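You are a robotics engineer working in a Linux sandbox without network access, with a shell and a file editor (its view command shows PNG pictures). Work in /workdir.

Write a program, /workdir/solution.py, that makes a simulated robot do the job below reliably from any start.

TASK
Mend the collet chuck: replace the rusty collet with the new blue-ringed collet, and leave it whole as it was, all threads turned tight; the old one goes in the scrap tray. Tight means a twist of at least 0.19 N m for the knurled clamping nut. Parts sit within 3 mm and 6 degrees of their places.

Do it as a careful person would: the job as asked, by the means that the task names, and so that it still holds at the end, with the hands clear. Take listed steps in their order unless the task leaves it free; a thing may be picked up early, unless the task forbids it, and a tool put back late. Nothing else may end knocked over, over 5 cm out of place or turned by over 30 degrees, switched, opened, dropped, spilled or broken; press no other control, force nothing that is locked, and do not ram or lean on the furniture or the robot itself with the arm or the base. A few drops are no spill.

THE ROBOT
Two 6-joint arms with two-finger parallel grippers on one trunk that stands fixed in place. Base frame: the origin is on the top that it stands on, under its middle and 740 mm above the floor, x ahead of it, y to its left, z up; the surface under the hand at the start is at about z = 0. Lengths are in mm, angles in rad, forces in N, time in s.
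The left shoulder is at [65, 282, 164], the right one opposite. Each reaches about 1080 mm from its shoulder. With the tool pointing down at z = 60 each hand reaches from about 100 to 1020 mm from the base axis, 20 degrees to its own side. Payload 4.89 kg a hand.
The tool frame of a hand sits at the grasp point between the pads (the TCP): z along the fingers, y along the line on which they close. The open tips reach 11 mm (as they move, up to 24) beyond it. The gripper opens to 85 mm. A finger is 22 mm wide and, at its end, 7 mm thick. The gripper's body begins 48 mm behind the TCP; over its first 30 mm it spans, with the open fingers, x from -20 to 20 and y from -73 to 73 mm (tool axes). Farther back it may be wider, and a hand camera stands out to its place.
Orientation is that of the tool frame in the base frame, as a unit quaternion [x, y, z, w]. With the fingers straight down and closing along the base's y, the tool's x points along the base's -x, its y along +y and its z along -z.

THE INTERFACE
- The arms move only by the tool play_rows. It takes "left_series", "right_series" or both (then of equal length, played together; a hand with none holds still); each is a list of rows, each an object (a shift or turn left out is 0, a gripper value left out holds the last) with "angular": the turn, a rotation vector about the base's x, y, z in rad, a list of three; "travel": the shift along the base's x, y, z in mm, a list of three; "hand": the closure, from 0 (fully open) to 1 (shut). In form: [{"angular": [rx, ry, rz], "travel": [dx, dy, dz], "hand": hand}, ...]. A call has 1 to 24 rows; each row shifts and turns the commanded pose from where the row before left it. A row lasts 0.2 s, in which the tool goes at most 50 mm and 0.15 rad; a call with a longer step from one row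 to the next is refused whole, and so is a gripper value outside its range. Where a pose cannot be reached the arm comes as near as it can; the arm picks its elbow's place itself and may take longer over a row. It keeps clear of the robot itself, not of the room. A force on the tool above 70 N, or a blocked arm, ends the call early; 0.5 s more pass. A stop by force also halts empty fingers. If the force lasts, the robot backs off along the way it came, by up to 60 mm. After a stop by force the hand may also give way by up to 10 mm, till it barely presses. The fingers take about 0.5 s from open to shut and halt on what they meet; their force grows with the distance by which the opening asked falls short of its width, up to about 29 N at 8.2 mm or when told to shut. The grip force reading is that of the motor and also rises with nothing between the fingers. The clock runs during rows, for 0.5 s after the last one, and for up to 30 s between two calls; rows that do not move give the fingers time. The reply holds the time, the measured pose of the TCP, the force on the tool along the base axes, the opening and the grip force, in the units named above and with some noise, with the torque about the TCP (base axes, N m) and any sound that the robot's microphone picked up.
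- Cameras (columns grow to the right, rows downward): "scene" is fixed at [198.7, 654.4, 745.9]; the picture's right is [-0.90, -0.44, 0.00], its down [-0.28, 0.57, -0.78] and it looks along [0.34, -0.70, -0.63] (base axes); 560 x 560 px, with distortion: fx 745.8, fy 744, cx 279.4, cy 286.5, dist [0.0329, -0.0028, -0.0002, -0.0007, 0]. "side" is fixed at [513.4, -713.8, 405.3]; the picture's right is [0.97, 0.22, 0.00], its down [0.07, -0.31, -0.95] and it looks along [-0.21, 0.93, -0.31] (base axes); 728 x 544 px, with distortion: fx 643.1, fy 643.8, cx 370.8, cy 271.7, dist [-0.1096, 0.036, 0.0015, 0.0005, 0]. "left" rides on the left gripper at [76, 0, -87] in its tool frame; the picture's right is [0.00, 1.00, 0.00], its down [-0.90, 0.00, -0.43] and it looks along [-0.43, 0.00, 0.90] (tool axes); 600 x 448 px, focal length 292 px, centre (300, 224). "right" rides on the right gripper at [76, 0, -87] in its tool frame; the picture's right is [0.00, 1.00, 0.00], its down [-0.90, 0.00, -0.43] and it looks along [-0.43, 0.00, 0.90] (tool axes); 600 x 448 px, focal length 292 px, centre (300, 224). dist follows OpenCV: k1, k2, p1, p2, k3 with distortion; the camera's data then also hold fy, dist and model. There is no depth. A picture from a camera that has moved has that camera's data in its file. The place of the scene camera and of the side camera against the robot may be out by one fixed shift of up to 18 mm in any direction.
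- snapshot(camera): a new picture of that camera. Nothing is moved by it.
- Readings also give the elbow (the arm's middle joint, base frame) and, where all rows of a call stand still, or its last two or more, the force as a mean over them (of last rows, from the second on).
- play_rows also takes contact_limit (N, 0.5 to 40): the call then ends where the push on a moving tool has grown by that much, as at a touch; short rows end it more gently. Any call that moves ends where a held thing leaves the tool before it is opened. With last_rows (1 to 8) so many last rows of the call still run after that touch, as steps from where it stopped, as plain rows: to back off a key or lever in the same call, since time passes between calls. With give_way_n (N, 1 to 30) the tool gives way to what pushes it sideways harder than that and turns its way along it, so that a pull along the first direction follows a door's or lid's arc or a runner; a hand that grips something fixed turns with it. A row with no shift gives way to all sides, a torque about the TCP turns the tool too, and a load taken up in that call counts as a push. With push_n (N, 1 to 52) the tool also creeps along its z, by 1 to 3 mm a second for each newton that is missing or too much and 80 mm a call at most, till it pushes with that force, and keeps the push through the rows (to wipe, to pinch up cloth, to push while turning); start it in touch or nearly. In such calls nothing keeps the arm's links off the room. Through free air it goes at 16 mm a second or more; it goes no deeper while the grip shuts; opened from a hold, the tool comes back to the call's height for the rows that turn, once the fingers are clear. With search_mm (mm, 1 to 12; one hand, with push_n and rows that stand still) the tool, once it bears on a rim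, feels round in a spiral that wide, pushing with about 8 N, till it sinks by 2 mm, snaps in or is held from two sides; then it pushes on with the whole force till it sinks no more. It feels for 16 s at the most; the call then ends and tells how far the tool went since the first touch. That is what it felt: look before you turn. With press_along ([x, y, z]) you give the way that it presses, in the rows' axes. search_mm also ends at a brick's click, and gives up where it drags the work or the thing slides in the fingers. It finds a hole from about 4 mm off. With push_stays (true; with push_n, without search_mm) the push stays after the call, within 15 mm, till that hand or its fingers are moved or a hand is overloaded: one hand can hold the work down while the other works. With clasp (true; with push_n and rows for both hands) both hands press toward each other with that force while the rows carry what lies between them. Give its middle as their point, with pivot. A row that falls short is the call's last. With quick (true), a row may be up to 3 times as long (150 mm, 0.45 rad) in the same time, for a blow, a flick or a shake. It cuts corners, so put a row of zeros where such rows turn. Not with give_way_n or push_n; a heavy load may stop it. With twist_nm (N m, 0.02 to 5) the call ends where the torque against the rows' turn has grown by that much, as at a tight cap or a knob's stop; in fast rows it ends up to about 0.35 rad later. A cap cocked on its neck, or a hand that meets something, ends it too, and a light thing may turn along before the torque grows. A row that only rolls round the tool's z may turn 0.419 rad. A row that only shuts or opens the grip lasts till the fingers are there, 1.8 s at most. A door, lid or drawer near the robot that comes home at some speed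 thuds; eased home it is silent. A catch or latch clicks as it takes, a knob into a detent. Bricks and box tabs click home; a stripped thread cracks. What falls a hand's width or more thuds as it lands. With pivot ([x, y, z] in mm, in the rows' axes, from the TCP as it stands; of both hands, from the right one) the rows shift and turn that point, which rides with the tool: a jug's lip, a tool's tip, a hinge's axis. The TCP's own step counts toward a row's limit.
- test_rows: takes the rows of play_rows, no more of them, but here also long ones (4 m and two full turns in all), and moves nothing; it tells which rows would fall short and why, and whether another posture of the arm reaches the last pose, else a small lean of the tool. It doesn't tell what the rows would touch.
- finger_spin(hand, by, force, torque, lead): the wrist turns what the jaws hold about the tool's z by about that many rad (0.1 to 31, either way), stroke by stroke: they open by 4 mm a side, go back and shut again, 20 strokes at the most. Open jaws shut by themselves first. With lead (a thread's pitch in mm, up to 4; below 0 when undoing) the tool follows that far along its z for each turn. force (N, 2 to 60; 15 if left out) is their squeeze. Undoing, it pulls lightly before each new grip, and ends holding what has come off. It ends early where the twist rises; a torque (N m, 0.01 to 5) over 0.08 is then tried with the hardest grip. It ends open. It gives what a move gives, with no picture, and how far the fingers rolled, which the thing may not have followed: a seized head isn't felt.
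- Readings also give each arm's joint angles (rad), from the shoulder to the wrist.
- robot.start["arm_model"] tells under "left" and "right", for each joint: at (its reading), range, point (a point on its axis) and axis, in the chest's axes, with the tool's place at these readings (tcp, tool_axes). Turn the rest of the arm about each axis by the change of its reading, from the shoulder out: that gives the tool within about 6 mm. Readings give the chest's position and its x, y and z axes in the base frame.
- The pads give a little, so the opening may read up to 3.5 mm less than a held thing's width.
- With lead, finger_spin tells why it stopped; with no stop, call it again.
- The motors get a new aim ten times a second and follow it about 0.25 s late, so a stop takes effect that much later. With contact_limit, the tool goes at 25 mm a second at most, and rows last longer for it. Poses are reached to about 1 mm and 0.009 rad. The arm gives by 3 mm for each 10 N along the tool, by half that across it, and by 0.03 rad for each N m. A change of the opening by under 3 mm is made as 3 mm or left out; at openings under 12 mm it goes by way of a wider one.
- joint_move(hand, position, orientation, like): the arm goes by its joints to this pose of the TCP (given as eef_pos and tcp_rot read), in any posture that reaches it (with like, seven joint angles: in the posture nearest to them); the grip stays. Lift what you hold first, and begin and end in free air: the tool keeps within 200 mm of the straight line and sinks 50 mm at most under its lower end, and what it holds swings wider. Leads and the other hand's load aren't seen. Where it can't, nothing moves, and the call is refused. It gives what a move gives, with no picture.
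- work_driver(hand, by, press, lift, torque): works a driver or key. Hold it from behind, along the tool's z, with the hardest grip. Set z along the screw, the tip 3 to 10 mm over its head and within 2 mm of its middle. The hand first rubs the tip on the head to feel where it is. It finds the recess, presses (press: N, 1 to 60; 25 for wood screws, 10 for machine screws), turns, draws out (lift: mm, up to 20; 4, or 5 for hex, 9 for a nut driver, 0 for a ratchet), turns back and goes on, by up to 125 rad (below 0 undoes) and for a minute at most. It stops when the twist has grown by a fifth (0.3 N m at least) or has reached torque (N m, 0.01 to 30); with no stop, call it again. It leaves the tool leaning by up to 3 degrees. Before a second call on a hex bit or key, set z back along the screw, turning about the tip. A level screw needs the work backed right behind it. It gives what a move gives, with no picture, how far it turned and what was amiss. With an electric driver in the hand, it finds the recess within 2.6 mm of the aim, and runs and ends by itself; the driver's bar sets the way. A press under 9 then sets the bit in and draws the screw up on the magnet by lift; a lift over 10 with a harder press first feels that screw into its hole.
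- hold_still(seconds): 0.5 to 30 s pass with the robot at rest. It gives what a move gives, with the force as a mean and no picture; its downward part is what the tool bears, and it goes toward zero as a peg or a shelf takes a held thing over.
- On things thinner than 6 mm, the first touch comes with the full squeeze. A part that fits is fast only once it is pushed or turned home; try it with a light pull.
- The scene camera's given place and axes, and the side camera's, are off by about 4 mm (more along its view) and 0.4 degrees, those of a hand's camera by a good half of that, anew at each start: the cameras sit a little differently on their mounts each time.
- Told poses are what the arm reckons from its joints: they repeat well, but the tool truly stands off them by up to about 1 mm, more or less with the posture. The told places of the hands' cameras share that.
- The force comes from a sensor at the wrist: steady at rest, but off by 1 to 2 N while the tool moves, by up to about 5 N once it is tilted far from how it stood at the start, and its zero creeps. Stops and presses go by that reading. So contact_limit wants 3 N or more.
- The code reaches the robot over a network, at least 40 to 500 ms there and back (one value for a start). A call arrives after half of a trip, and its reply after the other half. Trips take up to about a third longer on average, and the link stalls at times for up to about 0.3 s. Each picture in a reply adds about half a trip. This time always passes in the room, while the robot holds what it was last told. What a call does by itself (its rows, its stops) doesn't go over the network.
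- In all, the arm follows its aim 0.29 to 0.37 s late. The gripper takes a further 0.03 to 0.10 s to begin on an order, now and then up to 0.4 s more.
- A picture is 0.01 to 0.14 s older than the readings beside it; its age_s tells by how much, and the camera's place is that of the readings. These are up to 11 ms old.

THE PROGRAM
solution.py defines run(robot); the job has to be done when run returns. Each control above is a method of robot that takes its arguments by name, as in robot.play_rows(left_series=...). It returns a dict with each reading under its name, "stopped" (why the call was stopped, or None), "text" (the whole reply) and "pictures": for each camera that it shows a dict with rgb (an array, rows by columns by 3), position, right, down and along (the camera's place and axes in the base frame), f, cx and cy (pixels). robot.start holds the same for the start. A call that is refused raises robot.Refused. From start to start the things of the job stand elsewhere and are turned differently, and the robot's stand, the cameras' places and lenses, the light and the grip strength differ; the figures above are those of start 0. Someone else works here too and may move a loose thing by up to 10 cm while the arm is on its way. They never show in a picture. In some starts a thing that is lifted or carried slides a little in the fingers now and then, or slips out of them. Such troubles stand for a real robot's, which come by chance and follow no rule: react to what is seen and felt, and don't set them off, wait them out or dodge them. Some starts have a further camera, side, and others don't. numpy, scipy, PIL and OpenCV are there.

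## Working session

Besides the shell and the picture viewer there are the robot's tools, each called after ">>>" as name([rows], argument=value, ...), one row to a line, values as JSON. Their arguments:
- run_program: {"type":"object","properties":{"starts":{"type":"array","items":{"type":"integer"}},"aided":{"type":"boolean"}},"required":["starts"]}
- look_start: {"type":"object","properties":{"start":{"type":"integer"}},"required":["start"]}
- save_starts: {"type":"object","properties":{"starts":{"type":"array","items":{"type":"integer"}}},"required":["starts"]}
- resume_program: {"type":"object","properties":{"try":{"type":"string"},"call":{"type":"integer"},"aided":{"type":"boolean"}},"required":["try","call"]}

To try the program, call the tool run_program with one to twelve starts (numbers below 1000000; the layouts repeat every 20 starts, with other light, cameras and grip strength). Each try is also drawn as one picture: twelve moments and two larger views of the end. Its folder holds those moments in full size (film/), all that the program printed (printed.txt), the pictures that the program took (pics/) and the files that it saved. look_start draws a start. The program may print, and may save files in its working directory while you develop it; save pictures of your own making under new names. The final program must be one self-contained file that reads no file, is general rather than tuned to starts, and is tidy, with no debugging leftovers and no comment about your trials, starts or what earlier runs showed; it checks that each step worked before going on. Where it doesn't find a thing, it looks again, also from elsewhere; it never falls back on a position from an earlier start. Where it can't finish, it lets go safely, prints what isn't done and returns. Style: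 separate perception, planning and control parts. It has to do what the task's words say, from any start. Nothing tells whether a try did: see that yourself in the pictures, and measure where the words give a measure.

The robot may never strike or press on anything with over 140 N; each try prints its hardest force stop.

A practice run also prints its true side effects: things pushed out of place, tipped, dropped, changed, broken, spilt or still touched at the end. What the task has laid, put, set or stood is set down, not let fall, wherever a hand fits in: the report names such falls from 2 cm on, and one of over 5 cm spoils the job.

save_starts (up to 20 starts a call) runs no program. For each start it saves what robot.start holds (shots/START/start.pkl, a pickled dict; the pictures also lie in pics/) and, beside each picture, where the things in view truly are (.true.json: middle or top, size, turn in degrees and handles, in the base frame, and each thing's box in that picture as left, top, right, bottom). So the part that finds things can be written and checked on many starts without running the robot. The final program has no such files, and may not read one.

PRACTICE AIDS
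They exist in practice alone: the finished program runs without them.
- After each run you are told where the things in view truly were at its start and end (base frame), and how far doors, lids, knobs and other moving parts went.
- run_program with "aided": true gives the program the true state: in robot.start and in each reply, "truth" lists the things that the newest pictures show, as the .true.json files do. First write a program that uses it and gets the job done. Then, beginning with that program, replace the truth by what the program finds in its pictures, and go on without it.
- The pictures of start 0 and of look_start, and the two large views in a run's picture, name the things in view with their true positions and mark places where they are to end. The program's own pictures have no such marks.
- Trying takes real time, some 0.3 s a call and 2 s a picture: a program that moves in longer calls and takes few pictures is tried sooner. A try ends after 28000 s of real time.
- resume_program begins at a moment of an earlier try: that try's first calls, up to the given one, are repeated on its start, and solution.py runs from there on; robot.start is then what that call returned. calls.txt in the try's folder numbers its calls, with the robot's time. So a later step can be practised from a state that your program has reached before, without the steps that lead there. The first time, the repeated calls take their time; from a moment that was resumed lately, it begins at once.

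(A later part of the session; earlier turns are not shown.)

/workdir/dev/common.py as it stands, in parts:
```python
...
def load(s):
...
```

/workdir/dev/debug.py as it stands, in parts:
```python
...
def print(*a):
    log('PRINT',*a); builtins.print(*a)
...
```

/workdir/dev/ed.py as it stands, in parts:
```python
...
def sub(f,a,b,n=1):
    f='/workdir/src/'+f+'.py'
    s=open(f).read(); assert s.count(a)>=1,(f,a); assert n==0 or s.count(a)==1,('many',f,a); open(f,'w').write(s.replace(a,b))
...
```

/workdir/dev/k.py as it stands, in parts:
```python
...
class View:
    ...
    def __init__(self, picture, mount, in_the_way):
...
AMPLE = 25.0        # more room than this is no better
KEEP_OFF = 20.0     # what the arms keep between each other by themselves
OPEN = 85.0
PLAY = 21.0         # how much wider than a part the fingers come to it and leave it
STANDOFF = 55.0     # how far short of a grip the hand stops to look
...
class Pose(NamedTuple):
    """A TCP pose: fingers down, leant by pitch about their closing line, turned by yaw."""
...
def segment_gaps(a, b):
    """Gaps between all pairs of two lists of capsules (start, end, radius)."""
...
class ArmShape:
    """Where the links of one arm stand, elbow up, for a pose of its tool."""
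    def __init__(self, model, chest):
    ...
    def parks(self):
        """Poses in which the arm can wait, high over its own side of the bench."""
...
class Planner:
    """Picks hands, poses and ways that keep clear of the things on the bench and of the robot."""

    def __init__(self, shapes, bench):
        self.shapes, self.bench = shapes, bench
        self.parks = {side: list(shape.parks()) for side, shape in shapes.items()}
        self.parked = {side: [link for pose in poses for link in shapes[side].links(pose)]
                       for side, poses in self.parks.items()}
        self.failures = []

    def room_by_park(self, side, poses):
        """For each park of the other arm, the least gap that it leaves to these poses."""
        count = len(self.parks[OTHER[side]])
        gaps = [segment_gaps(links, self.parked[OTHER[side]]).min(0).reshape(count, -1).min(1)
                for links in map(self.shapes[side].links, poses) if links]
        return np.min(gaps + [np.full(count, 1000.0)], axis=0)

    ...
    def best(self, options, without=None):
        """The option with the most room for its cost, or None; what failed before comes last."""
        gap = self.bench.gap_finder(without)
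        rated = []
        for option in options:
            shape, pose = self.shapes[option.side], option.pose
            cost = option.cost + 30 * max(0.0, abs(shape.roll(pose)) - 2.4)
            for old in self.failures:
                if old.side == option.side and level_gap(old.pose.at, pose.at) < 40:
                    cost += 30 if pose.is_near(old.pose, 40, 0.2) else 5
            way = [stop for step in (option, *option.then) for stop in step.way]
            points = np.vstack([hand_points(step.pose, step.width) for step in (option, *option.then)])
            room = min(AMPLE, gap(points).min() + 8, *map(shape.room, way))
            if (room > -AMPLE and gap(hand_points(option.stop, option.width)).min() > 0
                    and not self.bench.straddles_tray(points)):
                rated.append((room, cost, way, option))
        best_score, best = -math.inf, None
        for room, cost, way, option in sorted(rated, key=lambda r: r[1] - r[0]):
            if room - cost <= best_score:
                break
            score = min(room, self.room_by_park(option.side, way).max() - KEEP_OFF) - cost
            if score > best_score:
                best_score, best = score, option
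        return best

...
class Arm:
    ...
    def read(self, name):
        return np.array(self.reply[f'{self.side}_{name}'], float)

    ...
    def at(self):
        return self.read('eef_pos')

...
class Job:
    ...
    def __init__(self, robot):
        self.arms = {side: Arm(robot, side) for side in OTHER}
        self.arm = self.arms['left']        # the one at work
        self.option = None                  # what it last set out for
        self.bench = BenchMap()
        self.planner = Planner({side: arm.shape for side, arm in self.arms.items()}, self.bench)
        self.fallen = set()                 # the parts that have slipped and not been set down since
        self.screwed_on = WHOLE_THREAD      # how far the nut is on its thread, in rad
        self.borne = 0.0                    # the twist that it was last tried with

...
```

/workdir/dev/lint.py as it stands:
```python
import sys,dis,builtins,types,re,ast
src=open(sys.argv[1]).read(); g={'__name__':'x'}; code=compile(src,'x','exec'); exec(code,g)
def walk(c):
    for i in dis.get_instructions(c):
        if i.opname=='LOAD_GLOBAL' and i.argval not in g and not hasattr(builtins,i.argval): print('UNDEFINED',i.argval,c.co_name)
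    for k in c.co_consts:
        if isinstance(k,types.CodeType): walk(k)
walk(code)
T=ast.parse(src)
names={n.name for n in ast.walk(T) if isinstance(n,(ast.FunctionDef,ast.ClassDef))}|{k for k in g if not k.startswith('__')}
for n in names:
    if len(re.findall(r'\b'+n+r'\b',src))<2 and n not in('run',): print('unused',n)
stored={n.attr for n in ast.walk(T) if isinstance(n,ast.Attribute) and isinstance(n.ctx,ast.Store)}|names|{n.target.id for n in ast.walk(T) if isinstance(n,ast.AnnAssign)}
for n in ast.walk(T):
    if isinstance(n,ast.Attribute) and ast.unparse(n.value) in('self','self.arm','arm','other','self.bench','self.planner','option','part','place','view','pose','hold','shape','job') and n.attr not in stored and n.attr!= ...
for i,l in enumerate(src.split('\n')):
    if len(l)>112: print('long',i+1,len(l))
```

View /workdir/runs/031_start100/film.png

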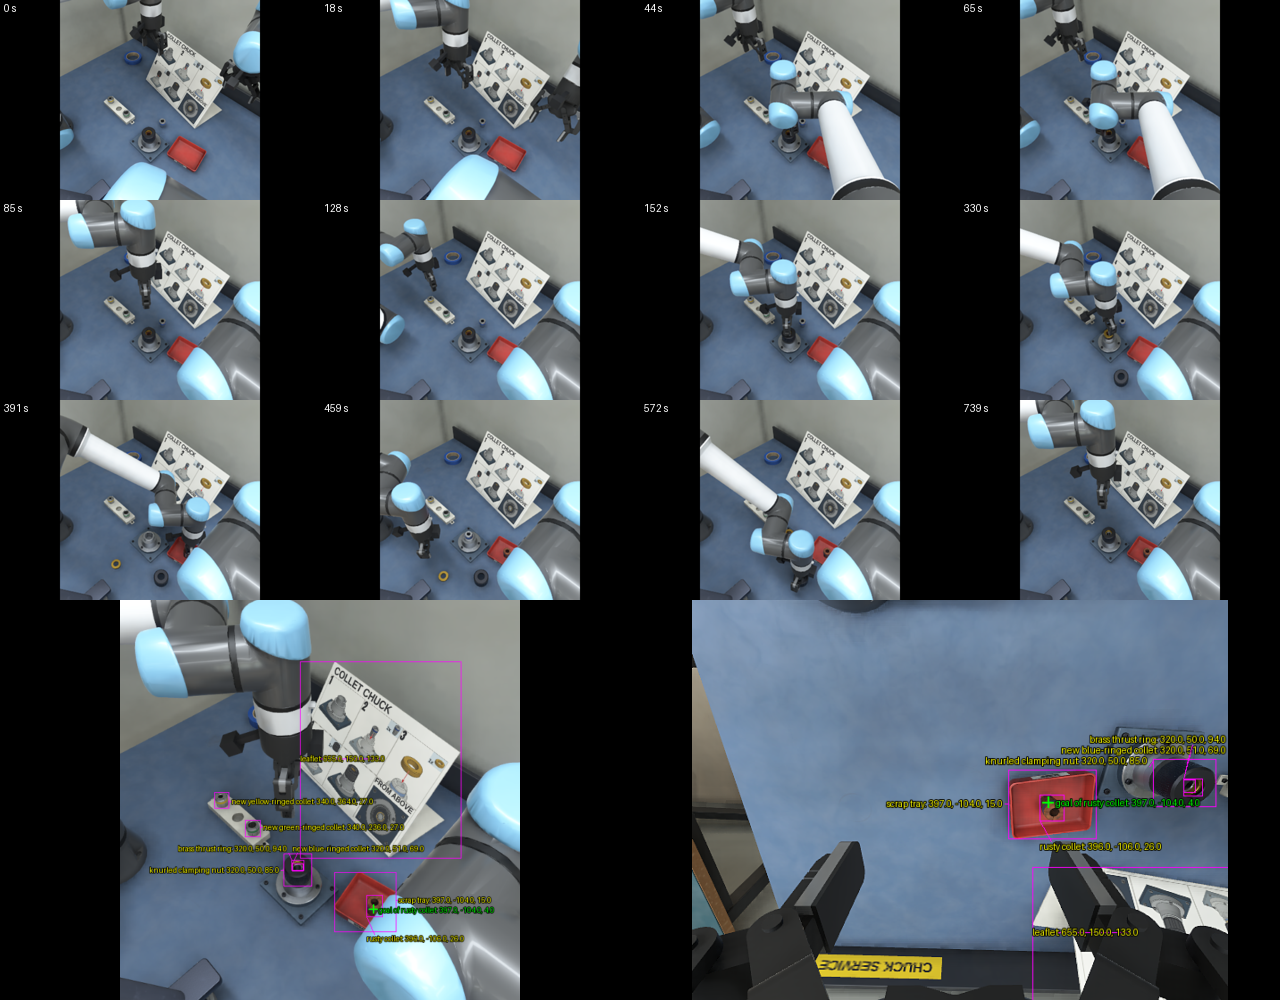

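View /workdir/runs/031_start111/film.png

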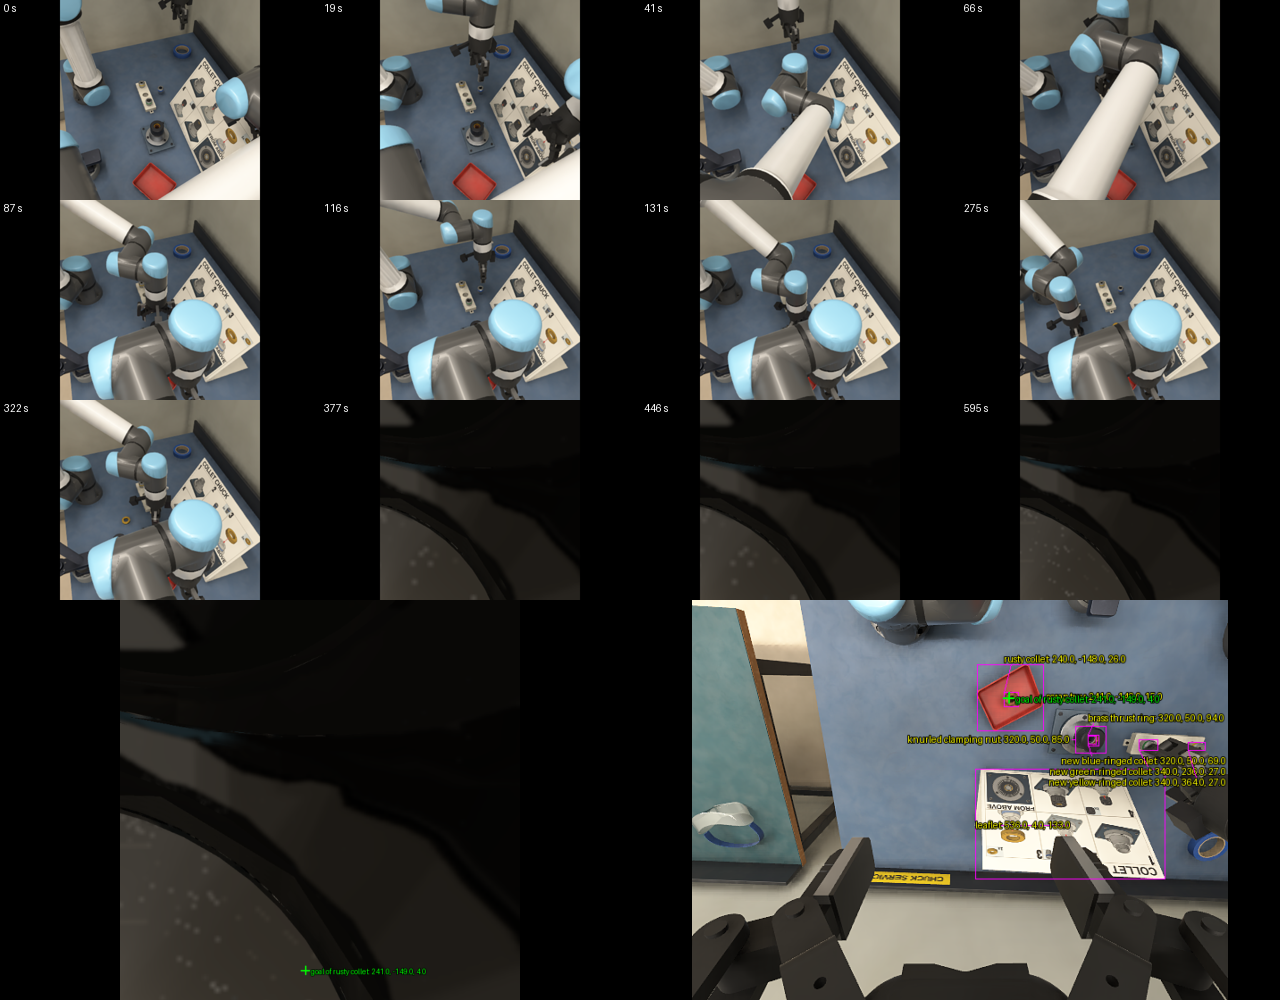

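```bash
cd /workdir && cp solution.py dev/final_031.py; ls runs/031_start110 runs/031_start110/pics | head -100; grep -n "" runs/031_start110/calls.txt | sed -n 150,215p | cut -c1-220
```

```text
runs/031_start110:
calls.txt
film
film.png
pics
printed.txt
solution.py

runs/031_start110/pics:
000_left.json
000_left.png
000_right.json
000_right.png
000_scene.json
000_scene.png
000_side.json
000_side.png
006_left.json
006_left.png
009_right.json
009_right.png
013_left.json
013_left.png
017_right.json
017_right.png
025_right.json
025_right.png
030_right.json
030_right.png
036_right.json
036_right.png
042_right.json
042_right.png
053_left.json
053_left.png
058_left.json
058_left.png
064_left.json
064_left.png
070_left.json
070_left.png
082_right.json
082_right.png
093_left.json
093_left.png
095_left.json
095_left.png
106_left.json
106_left.png
112_left.json
112_left.png
117_left.json
117_left.png
119_left.json
119_left.png
126_left.json
126_left.png
132_left.json
132_left.png
137_left.json
137_left.png
139_left.json
139_left.png
149_left.json
149_left.png
155_left.json
155_left.png
162_left.json
162_left.png
164_left.json
164_left.png
171_left.json
171_left.png
176_left.json
176_left.png
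182_left.json
182_left.png
184_left.json
184_left.png
190_left.json
190_left.png
196_left.json
196_left.png
201_left.json
201_left.png
205_left.json
205_left.png
212_left.json
212_left.png
214_left.json
214_left.png
219_left.json
219_left.png
224_left.json
224_left.png
230_left.json
230_left.png
232_left.json
232_left.png
238_left.json
150:150 406.6 s play_rows
151:151 410.2 s play_rows
152:152 411.7 s play_rows
153:153 411.8 s snapshot
154:154 415.3 s play_rows
155:155 415.5 s snapshot
156:156 417.6 s play_rows
157:157 418.0 s test_rows
158:158 420.6 s play_rows
159:159 424.5 s play_rows
160:160 425.8 s play_rows
161:161 425.9 s snapshot
162:162 427.9 s play_rows
163:163 431.3 s play_rows
164:164 432.5 s play_rows
165:165 434.4 s play_rows
166:166 434.5 s snapshot
167:167 435.0 s test_rows
168:168 436.3 s play_rows
169:169 439.1 s play_rows
170:170 441.0 s play_rows
171:171 441.1 s snapshot
172:172 444.6 s play_rows
173:173 445.6 s play_rows
174:174 447.5 s play_rows
175:175 447.6 s snapshot
176:176 448.2 s test_rows
177:177 450.1 s play_rows
178:178 455.7 s play_rows
179:179 457.0 s play_rows
180:180 458.9 s play_rows
181:181 459.0 s snapshot
182:182 462.5 s play_rows
183:183 462.6 s snapshot
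184:184 464.1 s play_rows
185:185 465.6 s test_rows
186:186 467.7 s play_rows
187:187 469.7 s play_rows
188:188 469.8 s snapshot
189:189 471.6 s play_rows
190:190 475.9 s play_rows
191:191 477.0 s play_rows
192:192 478.9 s play_rows
193:193 479.1 s snapshot
194:194 479.7 s test_rows
195:195 481.6 s play_rows
196:196 483.6 s play_rows
197:197 485.5 s play_rows
198:198 485.6 s snapshot
199:199 488.8 s play_rows
200:200 488.9 s snapshot
201:201 490.3 s play_rows
202:202 490.7 s test_rows
203:203 493.6 s play_rows
204:204 497.5 s play_rows
205:205 498.9 s play_rows
206:206 499.0 s snapshot
207:207 500.9 s play_rows
208:208 503.1 s play_rows
209:209 504.3 s play_rows
210:210 506.2 s play_rows
211:211 506.3 s snapshot
212:212 506.9 s test_rows
213:213 509.6 s play_rows
214:214 511.5 s play_rows
215:215 511.6 s snapshot
```

```bash
cd /workdir && python3 - <<'E'
import json,glob,re
import numpy as np
for d in sorted(glob.glob('runs/031_start*')+glob.glob('runs/029_start*')+glob.glob('runs/027_start*')):
    out=[]
    for c in ('scene','side'):
        try:
            j=json.load(open(f'{d}/pics/000_{c}.json'))
            out.append((c,np.round(j['position']).tolist()))
        except Exception as e: pass
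    print(d,out)
E
cat dev/debug.py | head -80; cat dev/common.py | head -60; ls runs/031_start111/film
```

```text
runs/027_start40 [('scene', [697.0, 430.0, 826.0]), ('side', [-60.0, 753.0, 401.0])]
runs/027_start41 [('scene', [678.0, 190.0, 891.0]), ('side', [-83.0, 48.0, 998.0])]
runs/027_start42 [('scene', [200.0, 710.0, 727.0]), ('side', [503.0, -776.0, 506.0])]
runs/027_start43 [('scene', [-431.0, -407.0, 1046.0]), ('side', [-447.0, -295.0, 450.0])]
runs/027_start44 [('scene', [19.0, -429.0, 908.0]), ('side', [403.0, -1092.0, 462.0])]
runs/027_start45 [('scene', [125.0, -768.0, 673.0]), ('side', [-531.0, 429.0, 487.0])]
runs/027_start46 [('scene', [9.0, 512.0, 382.0]), ('side', [527.0, -979.0, 382.0])]
runs/027_start47 [('scene', [-241.0, 330.0, 608.0]), ('side', [-2.0, -861.0, 492.0])]
runs/027_start48 [('scene', [119.0, 373.0, 880.0]), ('side', [202.0, -914.0, 312.0])]
runs/027_start49 [('scene', [-197.0, 427.0, 1141.0]), ('side', [-376.0, 365.0, 473.0])]
runs/027_start50 [('scene', [-90.0, 13.0, 826.0]), ('side', [265.0, 204.0, 1149.0])]
runs/027_start51 [('scene', [17.0, -634.0, 618.0]), ('side', [-77.0, 758.0, 475.0])]
runs/029_start52 [('scene', [106.0, -52.0, 1100.0]), ('side', [-122.0, 636.0, 542.0])]
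runs/029_start53 [('scene', [354.0, 638.0, 775.0]), ('side', [-63.0, -55.0, 1050.0])]
runs/029_start54 [('scene', [-112.0, 167.0, 831.0]), ('side', [564.0, 530.0, 510.0])]
runs/029_start55 [('scene', [-6.0, -706.0, 646.0]), ('side', [-514.0, -1296.0, 765.0])]
runs/029_start56 [('scene', [218.0, -779.0, 748.0]), ('side', [-48.0, 596.0, 438.0])]
runs/029_start57 [('scene', [599.0, 344.0, 638.0]), ('side', [-7.0, -32.0, 956.0])]
runs/029_start58 [('scene', [575.0, 494.0, 676.0]), ('side', [-17.0, -205.0, 1006.0])]
runs/029_start59 [('scene', [231.0, -615.0, 671.0]), ('side', [-31.0, -1384.0, 757.0])]
runs/029_start64 [('scene', [604.0, -778.0, 1497.0]), ('side', [88.0, -694.0, 555.0])]
runs/029_start65 [('scene', [448.0, 655.0, 605.0]), ('side', [-126.0, -219.0, 986.0])]
runs/029_start70 [('scene', [372.0, -490.0, 914.0]), ('side', [-96.0, 60.0, 1094.0])]
runs/029_start73 [('scene', [416.0, 584.0, 709.0]), ('side', [-107.0, 55.0, 962.0])]
runs/031_start100 [('scene', [27.0, -298.0, 861.0]), ('side', [121.0, -708.0, 340.0])]
runs/031_start101 [('scene', [60.0, -743.0, 636.0]), ('side', [652.0, 644.0, 476.0])]
runs/031_start102 [('scene', [149.0, 699.0, 734.0]), ('side', [704.0, -657.0, 550.0])]
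runs/031_start103 [('scene', [7.0, 721.0, 636.0]), ('side', [-328.0, -406.0, 471.0])]
runs/031_start104 [('scene', [-142.0, -561.0, 1220.0]), ('side', [556.0, -629.0, 486.0])]
runs/031_start105 [('scene', [67.0, -768.0, 686.0]), ('side', [-5.0, -1565.0, 762.0])]
runs/031_start106 [('scene', [75.0, 238.0, 832.0]), ('side', [44.0, 531.0, 323.0])]
runs/031_start107 [('scene', [-14.0, -782.0, 608.0]), ('side', [487.0, -1294.0, 432.0])]
runs/031_start108 [('scene', [647.0, -583.0, 824.0]), ('side', [-10.0, -90.0, 1018.0])]
runs/031_start109 [('scene', [25.0, 291.0, 843.0]), ('side', [-14.0, -1278.0, 542.0])]
runs/031_start110 [('scene', [276.0, 703.0, 941.0]), ('side', [-423.0, -508.0, 506.0])]
runs/031_start111 [('scene', [174.0, -430.0, 893.0]), ('side', [-91.0, -980.0, 656.0])]


# ---- dev only
import builtins, pickle, time, traceback
def log(*a):
    with open('log.txt','a') as f: builtins.print(*a,file=f)
def print(*a):
    log('PRINT',*a); builtins.print(*a)
def fmt(p):
    if isinstance(p,Place): return f'{p.at.round(1).tolist()} tilt {p.tilt:.2f}'+(f' hd {math.atan2(p.axis[1],p.axis[0]):.2f}' if 0.1<p.tilt<3 else '')+f' fit {p.fit:.2f}'
    if isinstance(p,tuple): return str([np.round(x,4).tolist() for x in p])
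    return str(p)
_N=[0]; META=[]
_call=Arm.call
def call(s,control,**kw):
    try: return _call(s,control,**kw)
    finally:
        _N[0]+=1; p=s.pose
        who=[f.name for f in traceback.extract_stack()[:-1] if f.name not in('play','<lambda>','bring','<genexpr>')][-3:]
        log(_N[0],s.side[0],'/'.join(who),s.reply['t'],p.at.tolist(),round(p.yaw,2),round(p.pitch,2),'F',s.read('contact_force').tolist(),'Tz',s.read('torque')[2],'w',s.width,s.reply.get('fingers rolled',''),(s.reply['stopped'] or '')[:75])
Arm.call=call
_look=Arm.look
def look(s):
    _N[0]+=1; log(_N[0],'  LOOK',s.side)
    META.append(dict(n=_N[0],side=s.side,at=s.at,quat=s.read('tcp_rot'),w=s.width,mount=s.mount,chuck=s.chuck,hold=s.hold and (s.hold.part.name,s.hold.at,s.hold.axis),who=[f.name for f in traceback.extract_stack()[:-1]][-4:]))
    real=s.robot
    class P:
        def snapshot(_,**k):
            r=real.snapshot(**k); T=[t for t in r.get('truth',[]) if 'centre' in t]; META[-1]['truth']=T
            for t in T:
                key=(np.round(np.array(t['centre'])/3).tolist(),round(t.get('tilt',0)/3))
                if LAST.get(t['name'],key)!=key and not s.hold: log('      TRUE',t['name'],t['centre'],'yaw',t.get('yaw'),'tilt',t.get('tilt'))
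                LAST[t['name']]=key
            return r
    s.robot=P()
    try: return _look(s)
    finally:
        s.robot=real; pickle.dump(META,open('views.pkl','wb'))
LAST={}
Arm.look=look
def wrapf(name):
    f=globals()[name]
    def g(*a,**k):
        t=time.process_time(); r=f(*a,**k)
        part=next((x for x in a if isinstance(x,Part)),None)
        ex=''
        if name=='find_held' and r: ex='d %s'%(r.at-a[2].at).round(1).tolist()
        if name=='find_on_chuck' and r: ex='d %s'%(r.at-point(a[2],SEAT[part])).round(1).tolist()
        if part and isinstance(r,Place) and name!='find_leaning': ex+=' col %.2f'%colour_fit(a[0],part,r)
        if name=='find_again' and not (r and r.tilt>0.1): return r
        log('     ',name,part.name if part else '',[fmt(x)+' c%.2f'%colour_fit(a[0],part,x) for x in r] if isinstance(r,list) else fmt(r),ex,'(%.1fs)'%(time.process_time()-t)); return r
    globals()[name]=g
for _n in 'find_chuck calibrate find_on_chuck find_loose find_held find_tray find_in_tray is_bare find_leaning find_again'.split(): wrapf(_n)

_cf=Arm.can_follow
def can_follow(s,way):
    _N[0]+=1; r=_cf(s,way)
    if not r: log(_N[0],'  CANNOT',s.side,way[-1].at.round(),round(way[-1].yaw,2),round(way[-1].pitch,2),len(way))
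    return r
Arm.can_follow=can_follow

CAP=[650]
_go=Job.go
def go(s,*a,**k):
    if _N[0]>CAP[0]: CAP[0]+=1000; raise Unfinished('call cap')
    return _go(s,*a,**k)
Job.go=go
_note=Job.note
def note(s,part,place,views):
    r=_note(s,part,place,views)
    if r and part is RING and (r.tilt>0.1 or place.tilt>0.1): log('      noted',fmt(r))
    return r
Job.note=note
_rb=Planner.room_beside
def room_beside(s,side,way,other):
    r=_rb(s,side,way,other)
    if r<10 and traceback.extract_stack()[-2].name=='travel': log('      BESIDE',side,round(r),way[-1].at.round())
    return r
Planner.room_beside=room_beside
STATES={}
import json,pickle,glob,numpy as np
def load(s):
    d=pickle.load(open(f'/workdir/shots/{s}/start.pkl','rb'))
    T={}
    for f in sorted(glob.glob(f'/workdir/shots/{s}/pics/*.true.json')):
        cam=f.split('_')[-1].split('.')[0]
        for t in json.load(open(f))['things']:
            if 'centre' in t:
                T.setdefault(t['name'],dict(t,cams=[]))
                if 'box' in t: T[t['name']]['cams'].append(cam)
    return d,T
import cv2
def proj(p,X):
    R=np.array([p['right'],p['down'],p['along']]); Xc=(np.atleast_2d(X)-p['position'])@R.T
    K=np.array([[p['f'],0,p['cx']],[0,p.get('fy',p['f']),p['cy']],[0,0,1]])
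    uv=cv2.projectPoints(Xc.astype(float),np.zeros(3),np.zeros(3),K,np.array(p.get('dist',np.zeros(5)),float))[0][:,0]
    uv[(Xc[:,2]<10)|(np.hypot(Xc[:,0],Xc[:,1])>1.3*Xc[:,2])]=-99
    return uv
import os
def loadpic(f):
    p=json.load(open(f[:-4]+'.json')); p={k:(np.array(v) if isinstance(v,list) else v) for k,v in p.items()}
    p['rgb']=cv2.imread(f)[:,:,::-1].copy(); return p
def dataset(pat='runs/0*'):
    out=[]
    for f in sorted(glob.glob('/workdir/'+pat+'/meta.pkl')):
        d=os.path.dirname(f); M=pickle.load(open(f,'rb'))
        P=[x for x in sorted(glob.glob(d+'/pics/*.png')) if not os.path.basename(x).startswith('000')]
        assert len(P)==len(M),(d,len(P),len(M))
        for m,x in zip(M,P): out.append(dict(m,file=x,run=os.path.basename(d)))
    return out
def mkview(m,mount=np.zeros(6)):
    import k
    return k.View(loadpic(m['file']),mount,[m['at']+k.Rotation.from_quat(m['quat']).apply(c) for c in k.hand_solids(m['w'])])
def draw(v,items,crop=None,sc=3):
    import k
    im=cv2.resize(v.rgb[:,:,::-1],None,fx=sc,fy=sc,interpolation=cv2.INTER_CUBIC)
    for part,pl in items:
        for u in v.project(k.outline(part,pl,v.eye)[0]): cv2.circle(im,tuple(np.round((u+.5)*sc-.5).astype(int).tolist()),1,(255,0,255),-1)
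    if crop:
        c=np.round(v.project(items[0][1].at)*sc).astype(int); im=cv2.copyMakeBorder(im,crop,crop,crop,crop,0)[max(0,c[1]):,max(0,c[0]):][:2*crop,:2*crop]
        im=cv2.copyMakeBorder(im,0,2*crop-im.shape[0],0,2*crop-im.shape[1],0)
    return im

def views(run):
    d='/workdir/runs/'+run; M=pickle.load(open(d+'/views.pkl','rb'))
    P=[x for x in sorted(glob.glob(d+'/pics/*.png'),key=lambda x:int(os.path.basename(x).split('_')[0])) if not os.path.basename(x).startswith('000')]
    assert len(P)==len(M),(d,len(P),len(M))
    return {m['n']:dict(m,file=x,run=run) for m,x in zip(M,P)}
def vw(m,mount=None): return mkview(m,m['mount'] if mount is None else mount)

def tplace(m,key):
    import k
    for t in m.get('truth',[]):
        if key in t['name']: return t
def crop(v,at,mm=40,size=200):
    c=v.project(np.array(at,float)); r=mm*v.focal/((np.array(at)-v.eye)@v.axes[2]); s=size/(2*r)
    M=np.array([[s,0,size/2-s*c[0]],[0,s,size/2-s*c[1]]])
    return cv2.warpAffine(v.rgb[:,:,::-1],M,(size,size),flags=cv2.INTER_CUBIC),M
def sheet(ims,cols,out):
    while len(ims)%cols: ims.append(np.zeros_like(ims[0]))
00_0s.png
01_19s.png
02_41s.png
03_66s.png
04_87s.png
05_116s.png
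06_131s.png
07_275s.png
08_322s.png
09_377s.png
10_446s.png
11_595s.png
```

```bash
cd /workdir/dev && cat > camgap.py <<'E'
import json,glob,re,pickle,sys
import numpy as np, k
st=pickle.load(open(glob.glob('/workdir/shots/*/start.pkl')[0],'rb'))
def shapes_for(s):
    f=glob.glob(f'/workdir/shots/{s%20}/start.pkl')
    d=pickle.load(open(f[0],'rb')) if f else st
    return {side:k.ArmShape(d['arm_model'][side],np.array(d['chest position'])) for side in k.OTHER}
for d in sorted(sum((glob.glob(f'/workdir/runs/{p}_start*') for p in sys.argv[1:]),[])):
    s=int(d.split('start')[-1]); sh=shapes_for(s)
    cams=[]
    for c in ('scene','side'):
        try: p=json.load(open(f'{d}/pics/000_{c}.json'))['position']; cams.append((p,p,0))
        except Exception: pass
    worst={}
    first={}
    try: L=open(d+'/log.txt').read().splitlines()
    except Exception: L=[]
    for l in L:
        m=re.match(r'(\d+) ([lr]) (\S+) (\S+) (\[.*?\]) (\S+) (\S+) F',l)
        if not m: continue
        side={'l':'left','r':'right'}[m[2]]
        pose=k.Pose(np.array(json.loads(m[5])),float(m[6]),float(m[7]))
        links=sh[side].links(pose)
        if not links: continue
        g=k.segment_gaps(links,cams).min()
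        first.setdefault(side,round(g))
        kind='park' if m[3].count('travel')==2 else 'high' if pose.at[2]>330 else 'work'
        if g<worst.get(kind,(1e9,))[0]: worst[kind]=(round(g),m[2],m[1])
    P={side:[k.segment_gaps(sh[side].links(p),cams).min() for p in sh[side].parks()] for side in sh}
    print(d[-12:],'start',list(first.values()),{a:b for a,b in worst.items() if b[0]<90},{s_[0]:(int((np.array(g)>60).sum()),len(g)) for s_,g in P.items()})
E
python3 camgap.py 020 023 027 029 031
```

```text
/020_start20 start [572, 199] {} {'l': (45, 45), 'r': (45, 45)}
/020_start24 start [506, 497] {} {'l': (45, 45), 'r': (45, 45)}
/020_start25 start [290, 544] {} {'l': (41, 45), 'r': (45, 45)}
/020_start26 start [213, 479] {} {'l': (39, 45), 'r': (45, 45)}
/020_start29 start [253, 499] {} {'l': (38, 45), 'r': (45, 45)}
/020_start30 start [905, 352] {} {'l': (45, 45), 'r': (44, 45)}
/020_start33 start [451, 260] {'high': (52, 'r', '251'), 'park': (52, 'r', '177')} {'l': (45, 45), 'r': (43, 45)}
/020_start38 start [572, 353] {} {'l': (45, 45), 'r': (45, 45)}
/023_start21 start [299, 329] {} {'l': (45, 45), 'r': (45, 45)}
/023_start22 start [408, 297] {} {'l': (45, 45), 'r': (44, 45)}
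/023_start23 start [216, 421] {} {'l': (45, 45), 'r': (45, 45)}
/023_start27 start [221, 439] {} {'l': (40, 45), 'r': (45, 45)}
/023_start28 start [183, 257] {'high': (84, 'l', '10'), 'park': (55, 'l', '37'), 'work': (-16, 'l', '128')} {'l': (45, 45), 'r': (45, 45)}
/023_start31 start [455, 236] {} {'l': (45, 45), 'r': (45, 45)}
/023_start32 start [213, 350] {} {'l': (43, 45), 'r': (45, 45)}
/023_start34 start [260, 416] {} {'l': (45, 45), 'r': (45, 45)}
/023_start35 start [258, 276] {} {'l': (45, 45), 'r': (45, 45)}
/023_start36 start [314, 311] {} {'l': (45, 45), 'r': (45, 45)}
/023_start37 start [354, 350] {} {'l': (45, 45), 'r': (45, 45)}
/023_start39 start [949, 298] {} {'l': (45, 45), 'r': (45, 45)}
/027_start40 start [295, 632] {} {'l': (45, 45), 'r': (45, 45)}
/027_start41 start [269, 440] {} {'l': (45, 45), 'r': (45, 45)}
/027_start42 start [281, 336] {} {'l': (44, 45), 'r': (45, 45)}
/027_start43 start [736, 438] {} {'l': (45, 45), 'r': (45, 45)}
/027_start44 start [694, 267] {} {'l': (45, 45), 'r': (45, 45)}
/027_start45 start [523, 299] {} {'l': (45, 45), 'r': (45, 45)}
/027_start46 start [170, 408] {} {'l': (45, 45), 'r': (45, 45)}
/027_start47 start [256, 389] {'work': (71, 'l', '150')} {'l': (41, 45), 'r': (45, 45)}
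/027_start48 start [255, 462] {'park': (12, 'l', '58')} {'l': (41, 45), 'r': (45, 45)}
/027_start49 start [333, 678] {} {'l': (45, 45), 'r': (45, 45)}
/027_start50 start [333, 318] {} {'l': (45, 45), 'r': (45, 45)}
/027_start51 start [317, 210] {} {'l': (45, 45), 'r': (45, 45)}
/029_start52 start [298, 497] {'work': (57, 'l', '146')} {'l': (45, 45), 'r': (45, 45)}
/029_start53 start [312, 470] {} {'l': (38, 45), 'r': (45, 45)}
/029_start54 start [250, 444] {} {'l': (42, 45), 'r': (45, 45)}
/029_start55 start [934, 249] {} {'l': (45, 45), 'r': (45, 45)}
/029_start56 start [268, 258] {} {'l': (45, 45), 'r': (45, 45)}
/029_start57 start [220, 369] {'high': (80, 'l', '4')} {'l': (45, 45), 'r': (45, 45)}
/029_start58 start [197, 369] {} {'l': (43, 45), 'r': (45, 45)}
/029_start59 start [844, 196] {} {'l': (45, 45), 'r': (31, 45)}
/029_start64 start [855, 243] {} {'l': (45, 45), 'r': (44, 45)}
/029_start65 start [276, 362] {} {'l': (41, 45), 'r': (45, 45)}
/029_start70 start [540, 331] {'high': (62, 'r', '224'), 'park': (62, 'r', '140')} {'l': (45, 45), 'r': (37, 45)}
/029_start73 start [241, 437] {} {'l': (36, 45), 'r': (45, 45)}
031_start100 start [] {} {'l': (45, 45), 'r': (45, 45)}
031_start101 start [] {} {'l': (45, 45), 'r': (45, 45)}
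031_start102 start [] {} {'l': (44, 45), 'r': (45, 45)}
031_start103 start [] {} {'l': (45, 45), 'r': (45, 45)}
031_start104 start [] {} {'l': (45, 45), 'r': (44, 45)}
031_start105 start [] {} {'l': (45, 45), 'r': (45, 45)}
031_start106 start [] {} {'l': (44, 45), 'r': (45, 45)}
031_start107 start [] {} {'l': (45, 45), 'r': (45, 45)}
031_start108 start [] {} {'l': (45, 45), 'r': (45, 45)}
031_start109 start [] {} {'l': (45, 45), 'r': (45, 45)}
031_start110 start [] {} {'l': (43, 45), 'r': (45, 45)}
031_start111 start [] {} {'l': (45, 45), 'r': (36, 45)}
```

```bash
cd /workdir && sed -n 186,203p runs/031_start110/calls.txt | head -0; python3 - <<'E'
import cv2,glob,numpy as np,json
fs=[f'runs/031_start110/pics/{n}_left.png' for n in (176,182,184,190,196,201,205,212,214)]
ims=[]
for f in fs:
    im=cv2.resize(cv2.imread(f),None,fx=.7,fy=.7); j=json.load(open(f[:-4]+'.json'))
    cv2.putText(im,f.split('/')[-1][:3]+str(np.round(j['position'])),(5,20),0,.6,(0,255,255),2); ims.append(im)
cv2.imwrite('/tmp/r110.png',np.vstack([np.hstack(ims[i:i+3]) for i in (0,3,6)]))
E
ls runs/031_start110/pics | grep png | tail -22 | tr '\n' ' '; cat dev/ed.py; cat dev/build.sh
```

```text
164_left.png 171_left.png 176_left.png 182_left.png 184_left.png 190_left.png 196_left.png 201_left.png 205_left.png 212_left.png 214_left.png 219_left.png 224_left.png 230_left.png 232_left.png 238_left.png 244_left.png 248_left.png 250_left.png 256_left.png 262_left.png 282_left.png import re
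def sub(f,a,b,n=1):
    f='/workdir/src/'+f+'.py'
    s=open(f).read(); assert s.count(a)>=1,(f,a); assert n==0 or s.count(a)==1,('many',f,a); open(f,'w').write(s.replace(a,b))
def fn(f,name,new):
    """replaces a def (with its decorators) by new text"""
    import ast
    f='/workdir/src/'+f+'.py'; s=open(f).read(); L=s.split('\n')
    N=[n for n in ast.walk(ast.parse(s)) if isinstance(n,(ast.FunctionDef,ast.ClassDef)) and n.name==name]; assert len(N)==1,(name,len(N))
    n=N[0]; a=min([n.lineno]+[d.lineno for d in n.decorator_list])
    L[a-1:n.end_lineno]=new.strip('\n').split('\n') if new else []
    if not new:
        while L[a-1]=='' and a-1<len(L)-1: del L[a-1]
    open(f,'w').write('\n'.join(L))
#!/bin/bash
cd /workdir
cat src/{head,parts,see,find,kin,plan,ctl}.py > dev/k.py
cat dev/k.py "$@" > solution.py
python3 dev/lint.py dev/k.py; wc -l dev/k.py
```

View /tmp/r110.png

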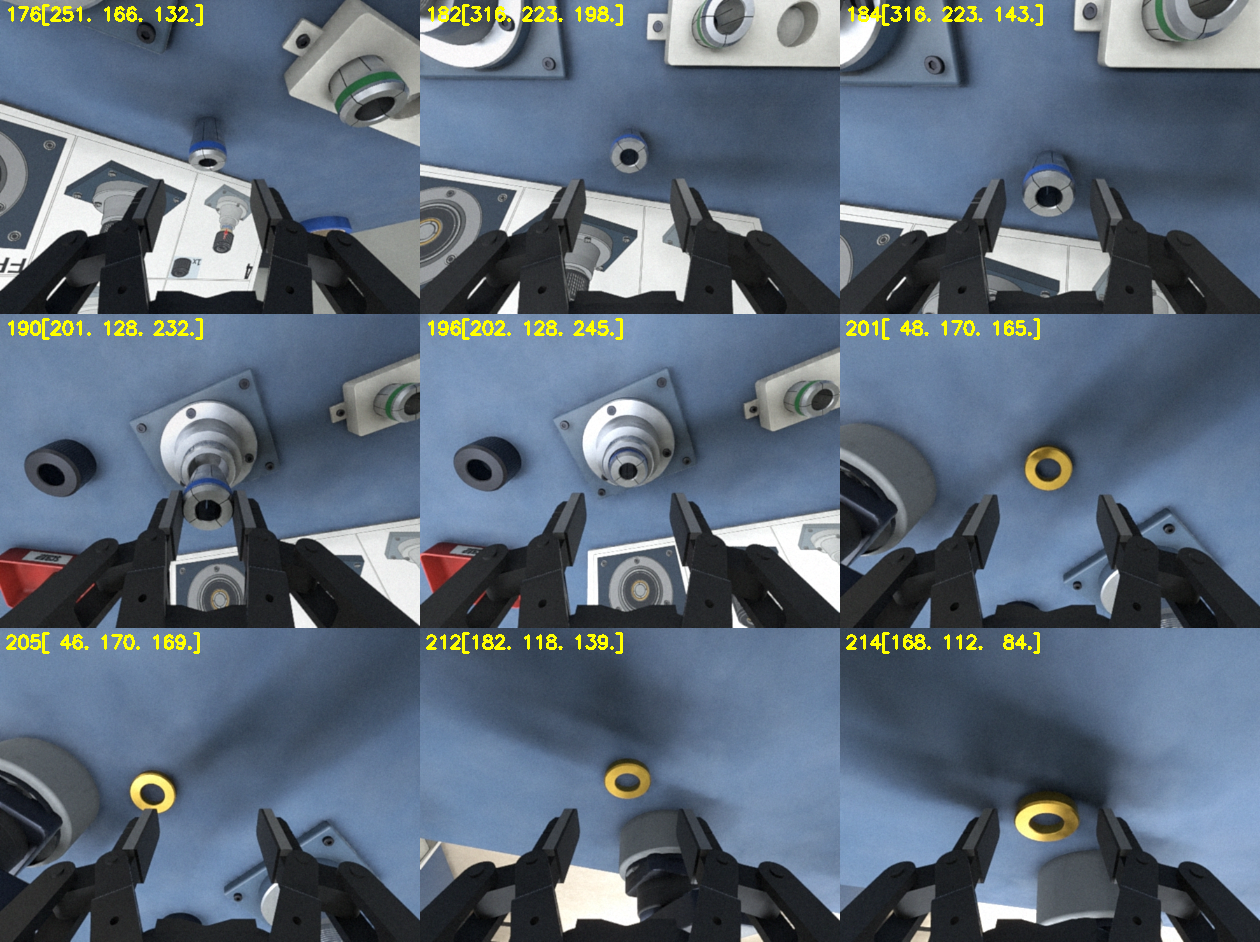

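```bash
cd /workdir/dev && python3 - <<'E'
from ed import *
sub('kin',"KEEP_OFF = 20.0     # what the arms keep between each other by themselves\n",
"KEEP_OFF = 20.0     # what the arms keep between each other by themselves\nCAMERA = 90.0       # the room that is left round a fixed camera\n")
sub('plan','''    def __init__(self, shapes, bench):
        self.shapes, self.bench = shapes, bench
        self.parks = {side: list(shape.parks()) for side, shape in shapes.items()}
''','''    def __init__(self, shapes, bench, cameras):
        self.shapes, self.bench = shapes, bench
        self.cameras = [(at, at, CAMERA) for at in cameras]
        self.parks = {side: [pose for pose in shape.parks() if not self.crowding(side, [pose])]
                      or list(shape.parks()) for side, shape in shapes.items()}
''')
sub('plan','''    def room_by_park(self, side, poses):
''','''    def crowding(self, side, poses):
        """How far an arm in these poses reaches into the room round the fixed cameras."""
        return max([0.0] + [-segment_gaps(links, self.cameras).min()
                            for links in map(self.shapes[side].links, poses) if links])

    def room_by_park(self, side, poses):
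''')
sub('plan','''            score = min(room, self.room_by_park(option.side, way).max() - KEEP_OFF) - cost
''','''            score = (min(room, self.room_by_park(option.side, way).max() - KEEP_OFF)
                     - cost - self.crowding(option.side, way) / 4)
''')
sub('ctl','''        self.planner = Planner({side: arm.shape for side, arm in self.arms.items()}, self.bench)
''','''        cameras = [picture['position'] for name, picture in robot.start['pictures'].items()
                   if name not in self.arms]
        self.planner = Planner({side: arm.shape for side, arm in self.arms.items()}, self.bench, cameras)
''')
E
cd /workdir; grep -n "Planner(" -r dev/*.py | grep -v "dev/k.py\|final_"; sed -n '/^12[0-9] /p' runs/023_start28/log.txt | cut -c1-150; python3 - <<'E'
import pickle,glob
for f in sorted(glob.glob('/workdir/shots/*/start.pkl'))[:40]:
    print(f.split('/')[-2],list(pickle.load(open(f,'rb'))['pictures']),end='; ')
E
dev/build.sh dev/debug.py
```

```text
dev/t.py:12:    t0=time.time(); P=Planner(S,B)
dev/t30.py:11:P=Planner(sh,b); sp=P.free_spots('left',RING); print(sp, b.gap_finder(RING)(np.array(sp)))
120   LOOK left
121 l scrap/stand_on/move 370.5 [307.7, -273.2, 119.6] -1.18 0.01 F [-0.1, -0.1, -1.2] Tz 0.02 w 32.0  
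122 l scrap/stand_on/feel_to 374.8 [306.9, -273.9, 60.6] -1.18 0.01 F [-0.1, -0.3, -0.6] Tz 0.03 w 32.0  stopped in row 18 (left hand): the force on t
123 l stand_on/let_go/grip 376.1 [306.9, -274.0, 60.7] -1.18 0.01 F [-0.1, -0.4, 0.6] Tz 0.02 w 54.5  
124 l let_go/back_off/move 378.3 [306.9, -274.0, 115.0] -1.18 0.01 F [-0.3, -0.3, -0.1] Tz 0.0 w 54.5  
125   LOOK left
127 l go/travel/move 381.5 [307.0, -274.2, 168.2] -1.18 0.01 F [0.0, 0.1, -0.4] Tz 0.01 w 54.5  
128 l go/travel/move 387.0 [209.5, 153.5, 168.4] -0.79 0.01 F [-0.2, -1.0, 0.3] Tz 0.04 w 54.5  
129 l go/travel/move 388.8 [208.3, 153.3, 110.9] -0.78 -0.0 F [-0.3, 0.2, 0.5] Tz 0.02 w 54.5  
0 ['scene', 'right', 'left', 'side']; 1 ['scene', 'right', 'left', 'side']; 10 ['scene', 'right', 'left', 'side']; 11 ['scene', 'right', 'left', 'side']; 12 ['scene', 'right', 'left', 'side']; 13 ['scene', 'right', 'left', 'side']; 14 ['scene', 'right', 'left', 'side']; 15 ['scene', 'right', 'left', 'side']; 16 ['scene', 'right', 'left', 'side']; 17 ['scene', 'right', 'left', 'side']; 18 ['scene', 'right', 'left', 'side']; 19 ['scene', 'right', 'left', 'side']; 2 ['scene', 'right', 'left', 'side']; 3 ['scene', 'right', 'left', 'side']; 4 ['scene', 'right', 'left', 'side']; 5 ['scene', 'right', 'left', 'side']; 6 ['scene', 'right', 'left', 'side']; 7 ['scene', 'right', 'left', 'side']; 8 ['scene', 'right', 'left', 'side']; 9 ['scene', 'right', 'left', 'side']; ATTR? sum 516
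1657 dev/k.py
```

```bash
cd /workdir/dev && python3 - <<'E'
from ed import *
sub('plan','''        return max([0.0] + [-segment_gaps(links, self.cameras).min()
                            for links in map(self.shapes[side].links, poses) if links])
''','''        return max([0.0] + [-segment_gaps(links, self.cameras).min()
                            for links in map(self.shapes[side].links, poses) if links and self.cameras])
''')
E
cd /workdir; dev/build.sh dev/debug.py
```

```text
ATTR? sum 516
1657 dev/k.py
```

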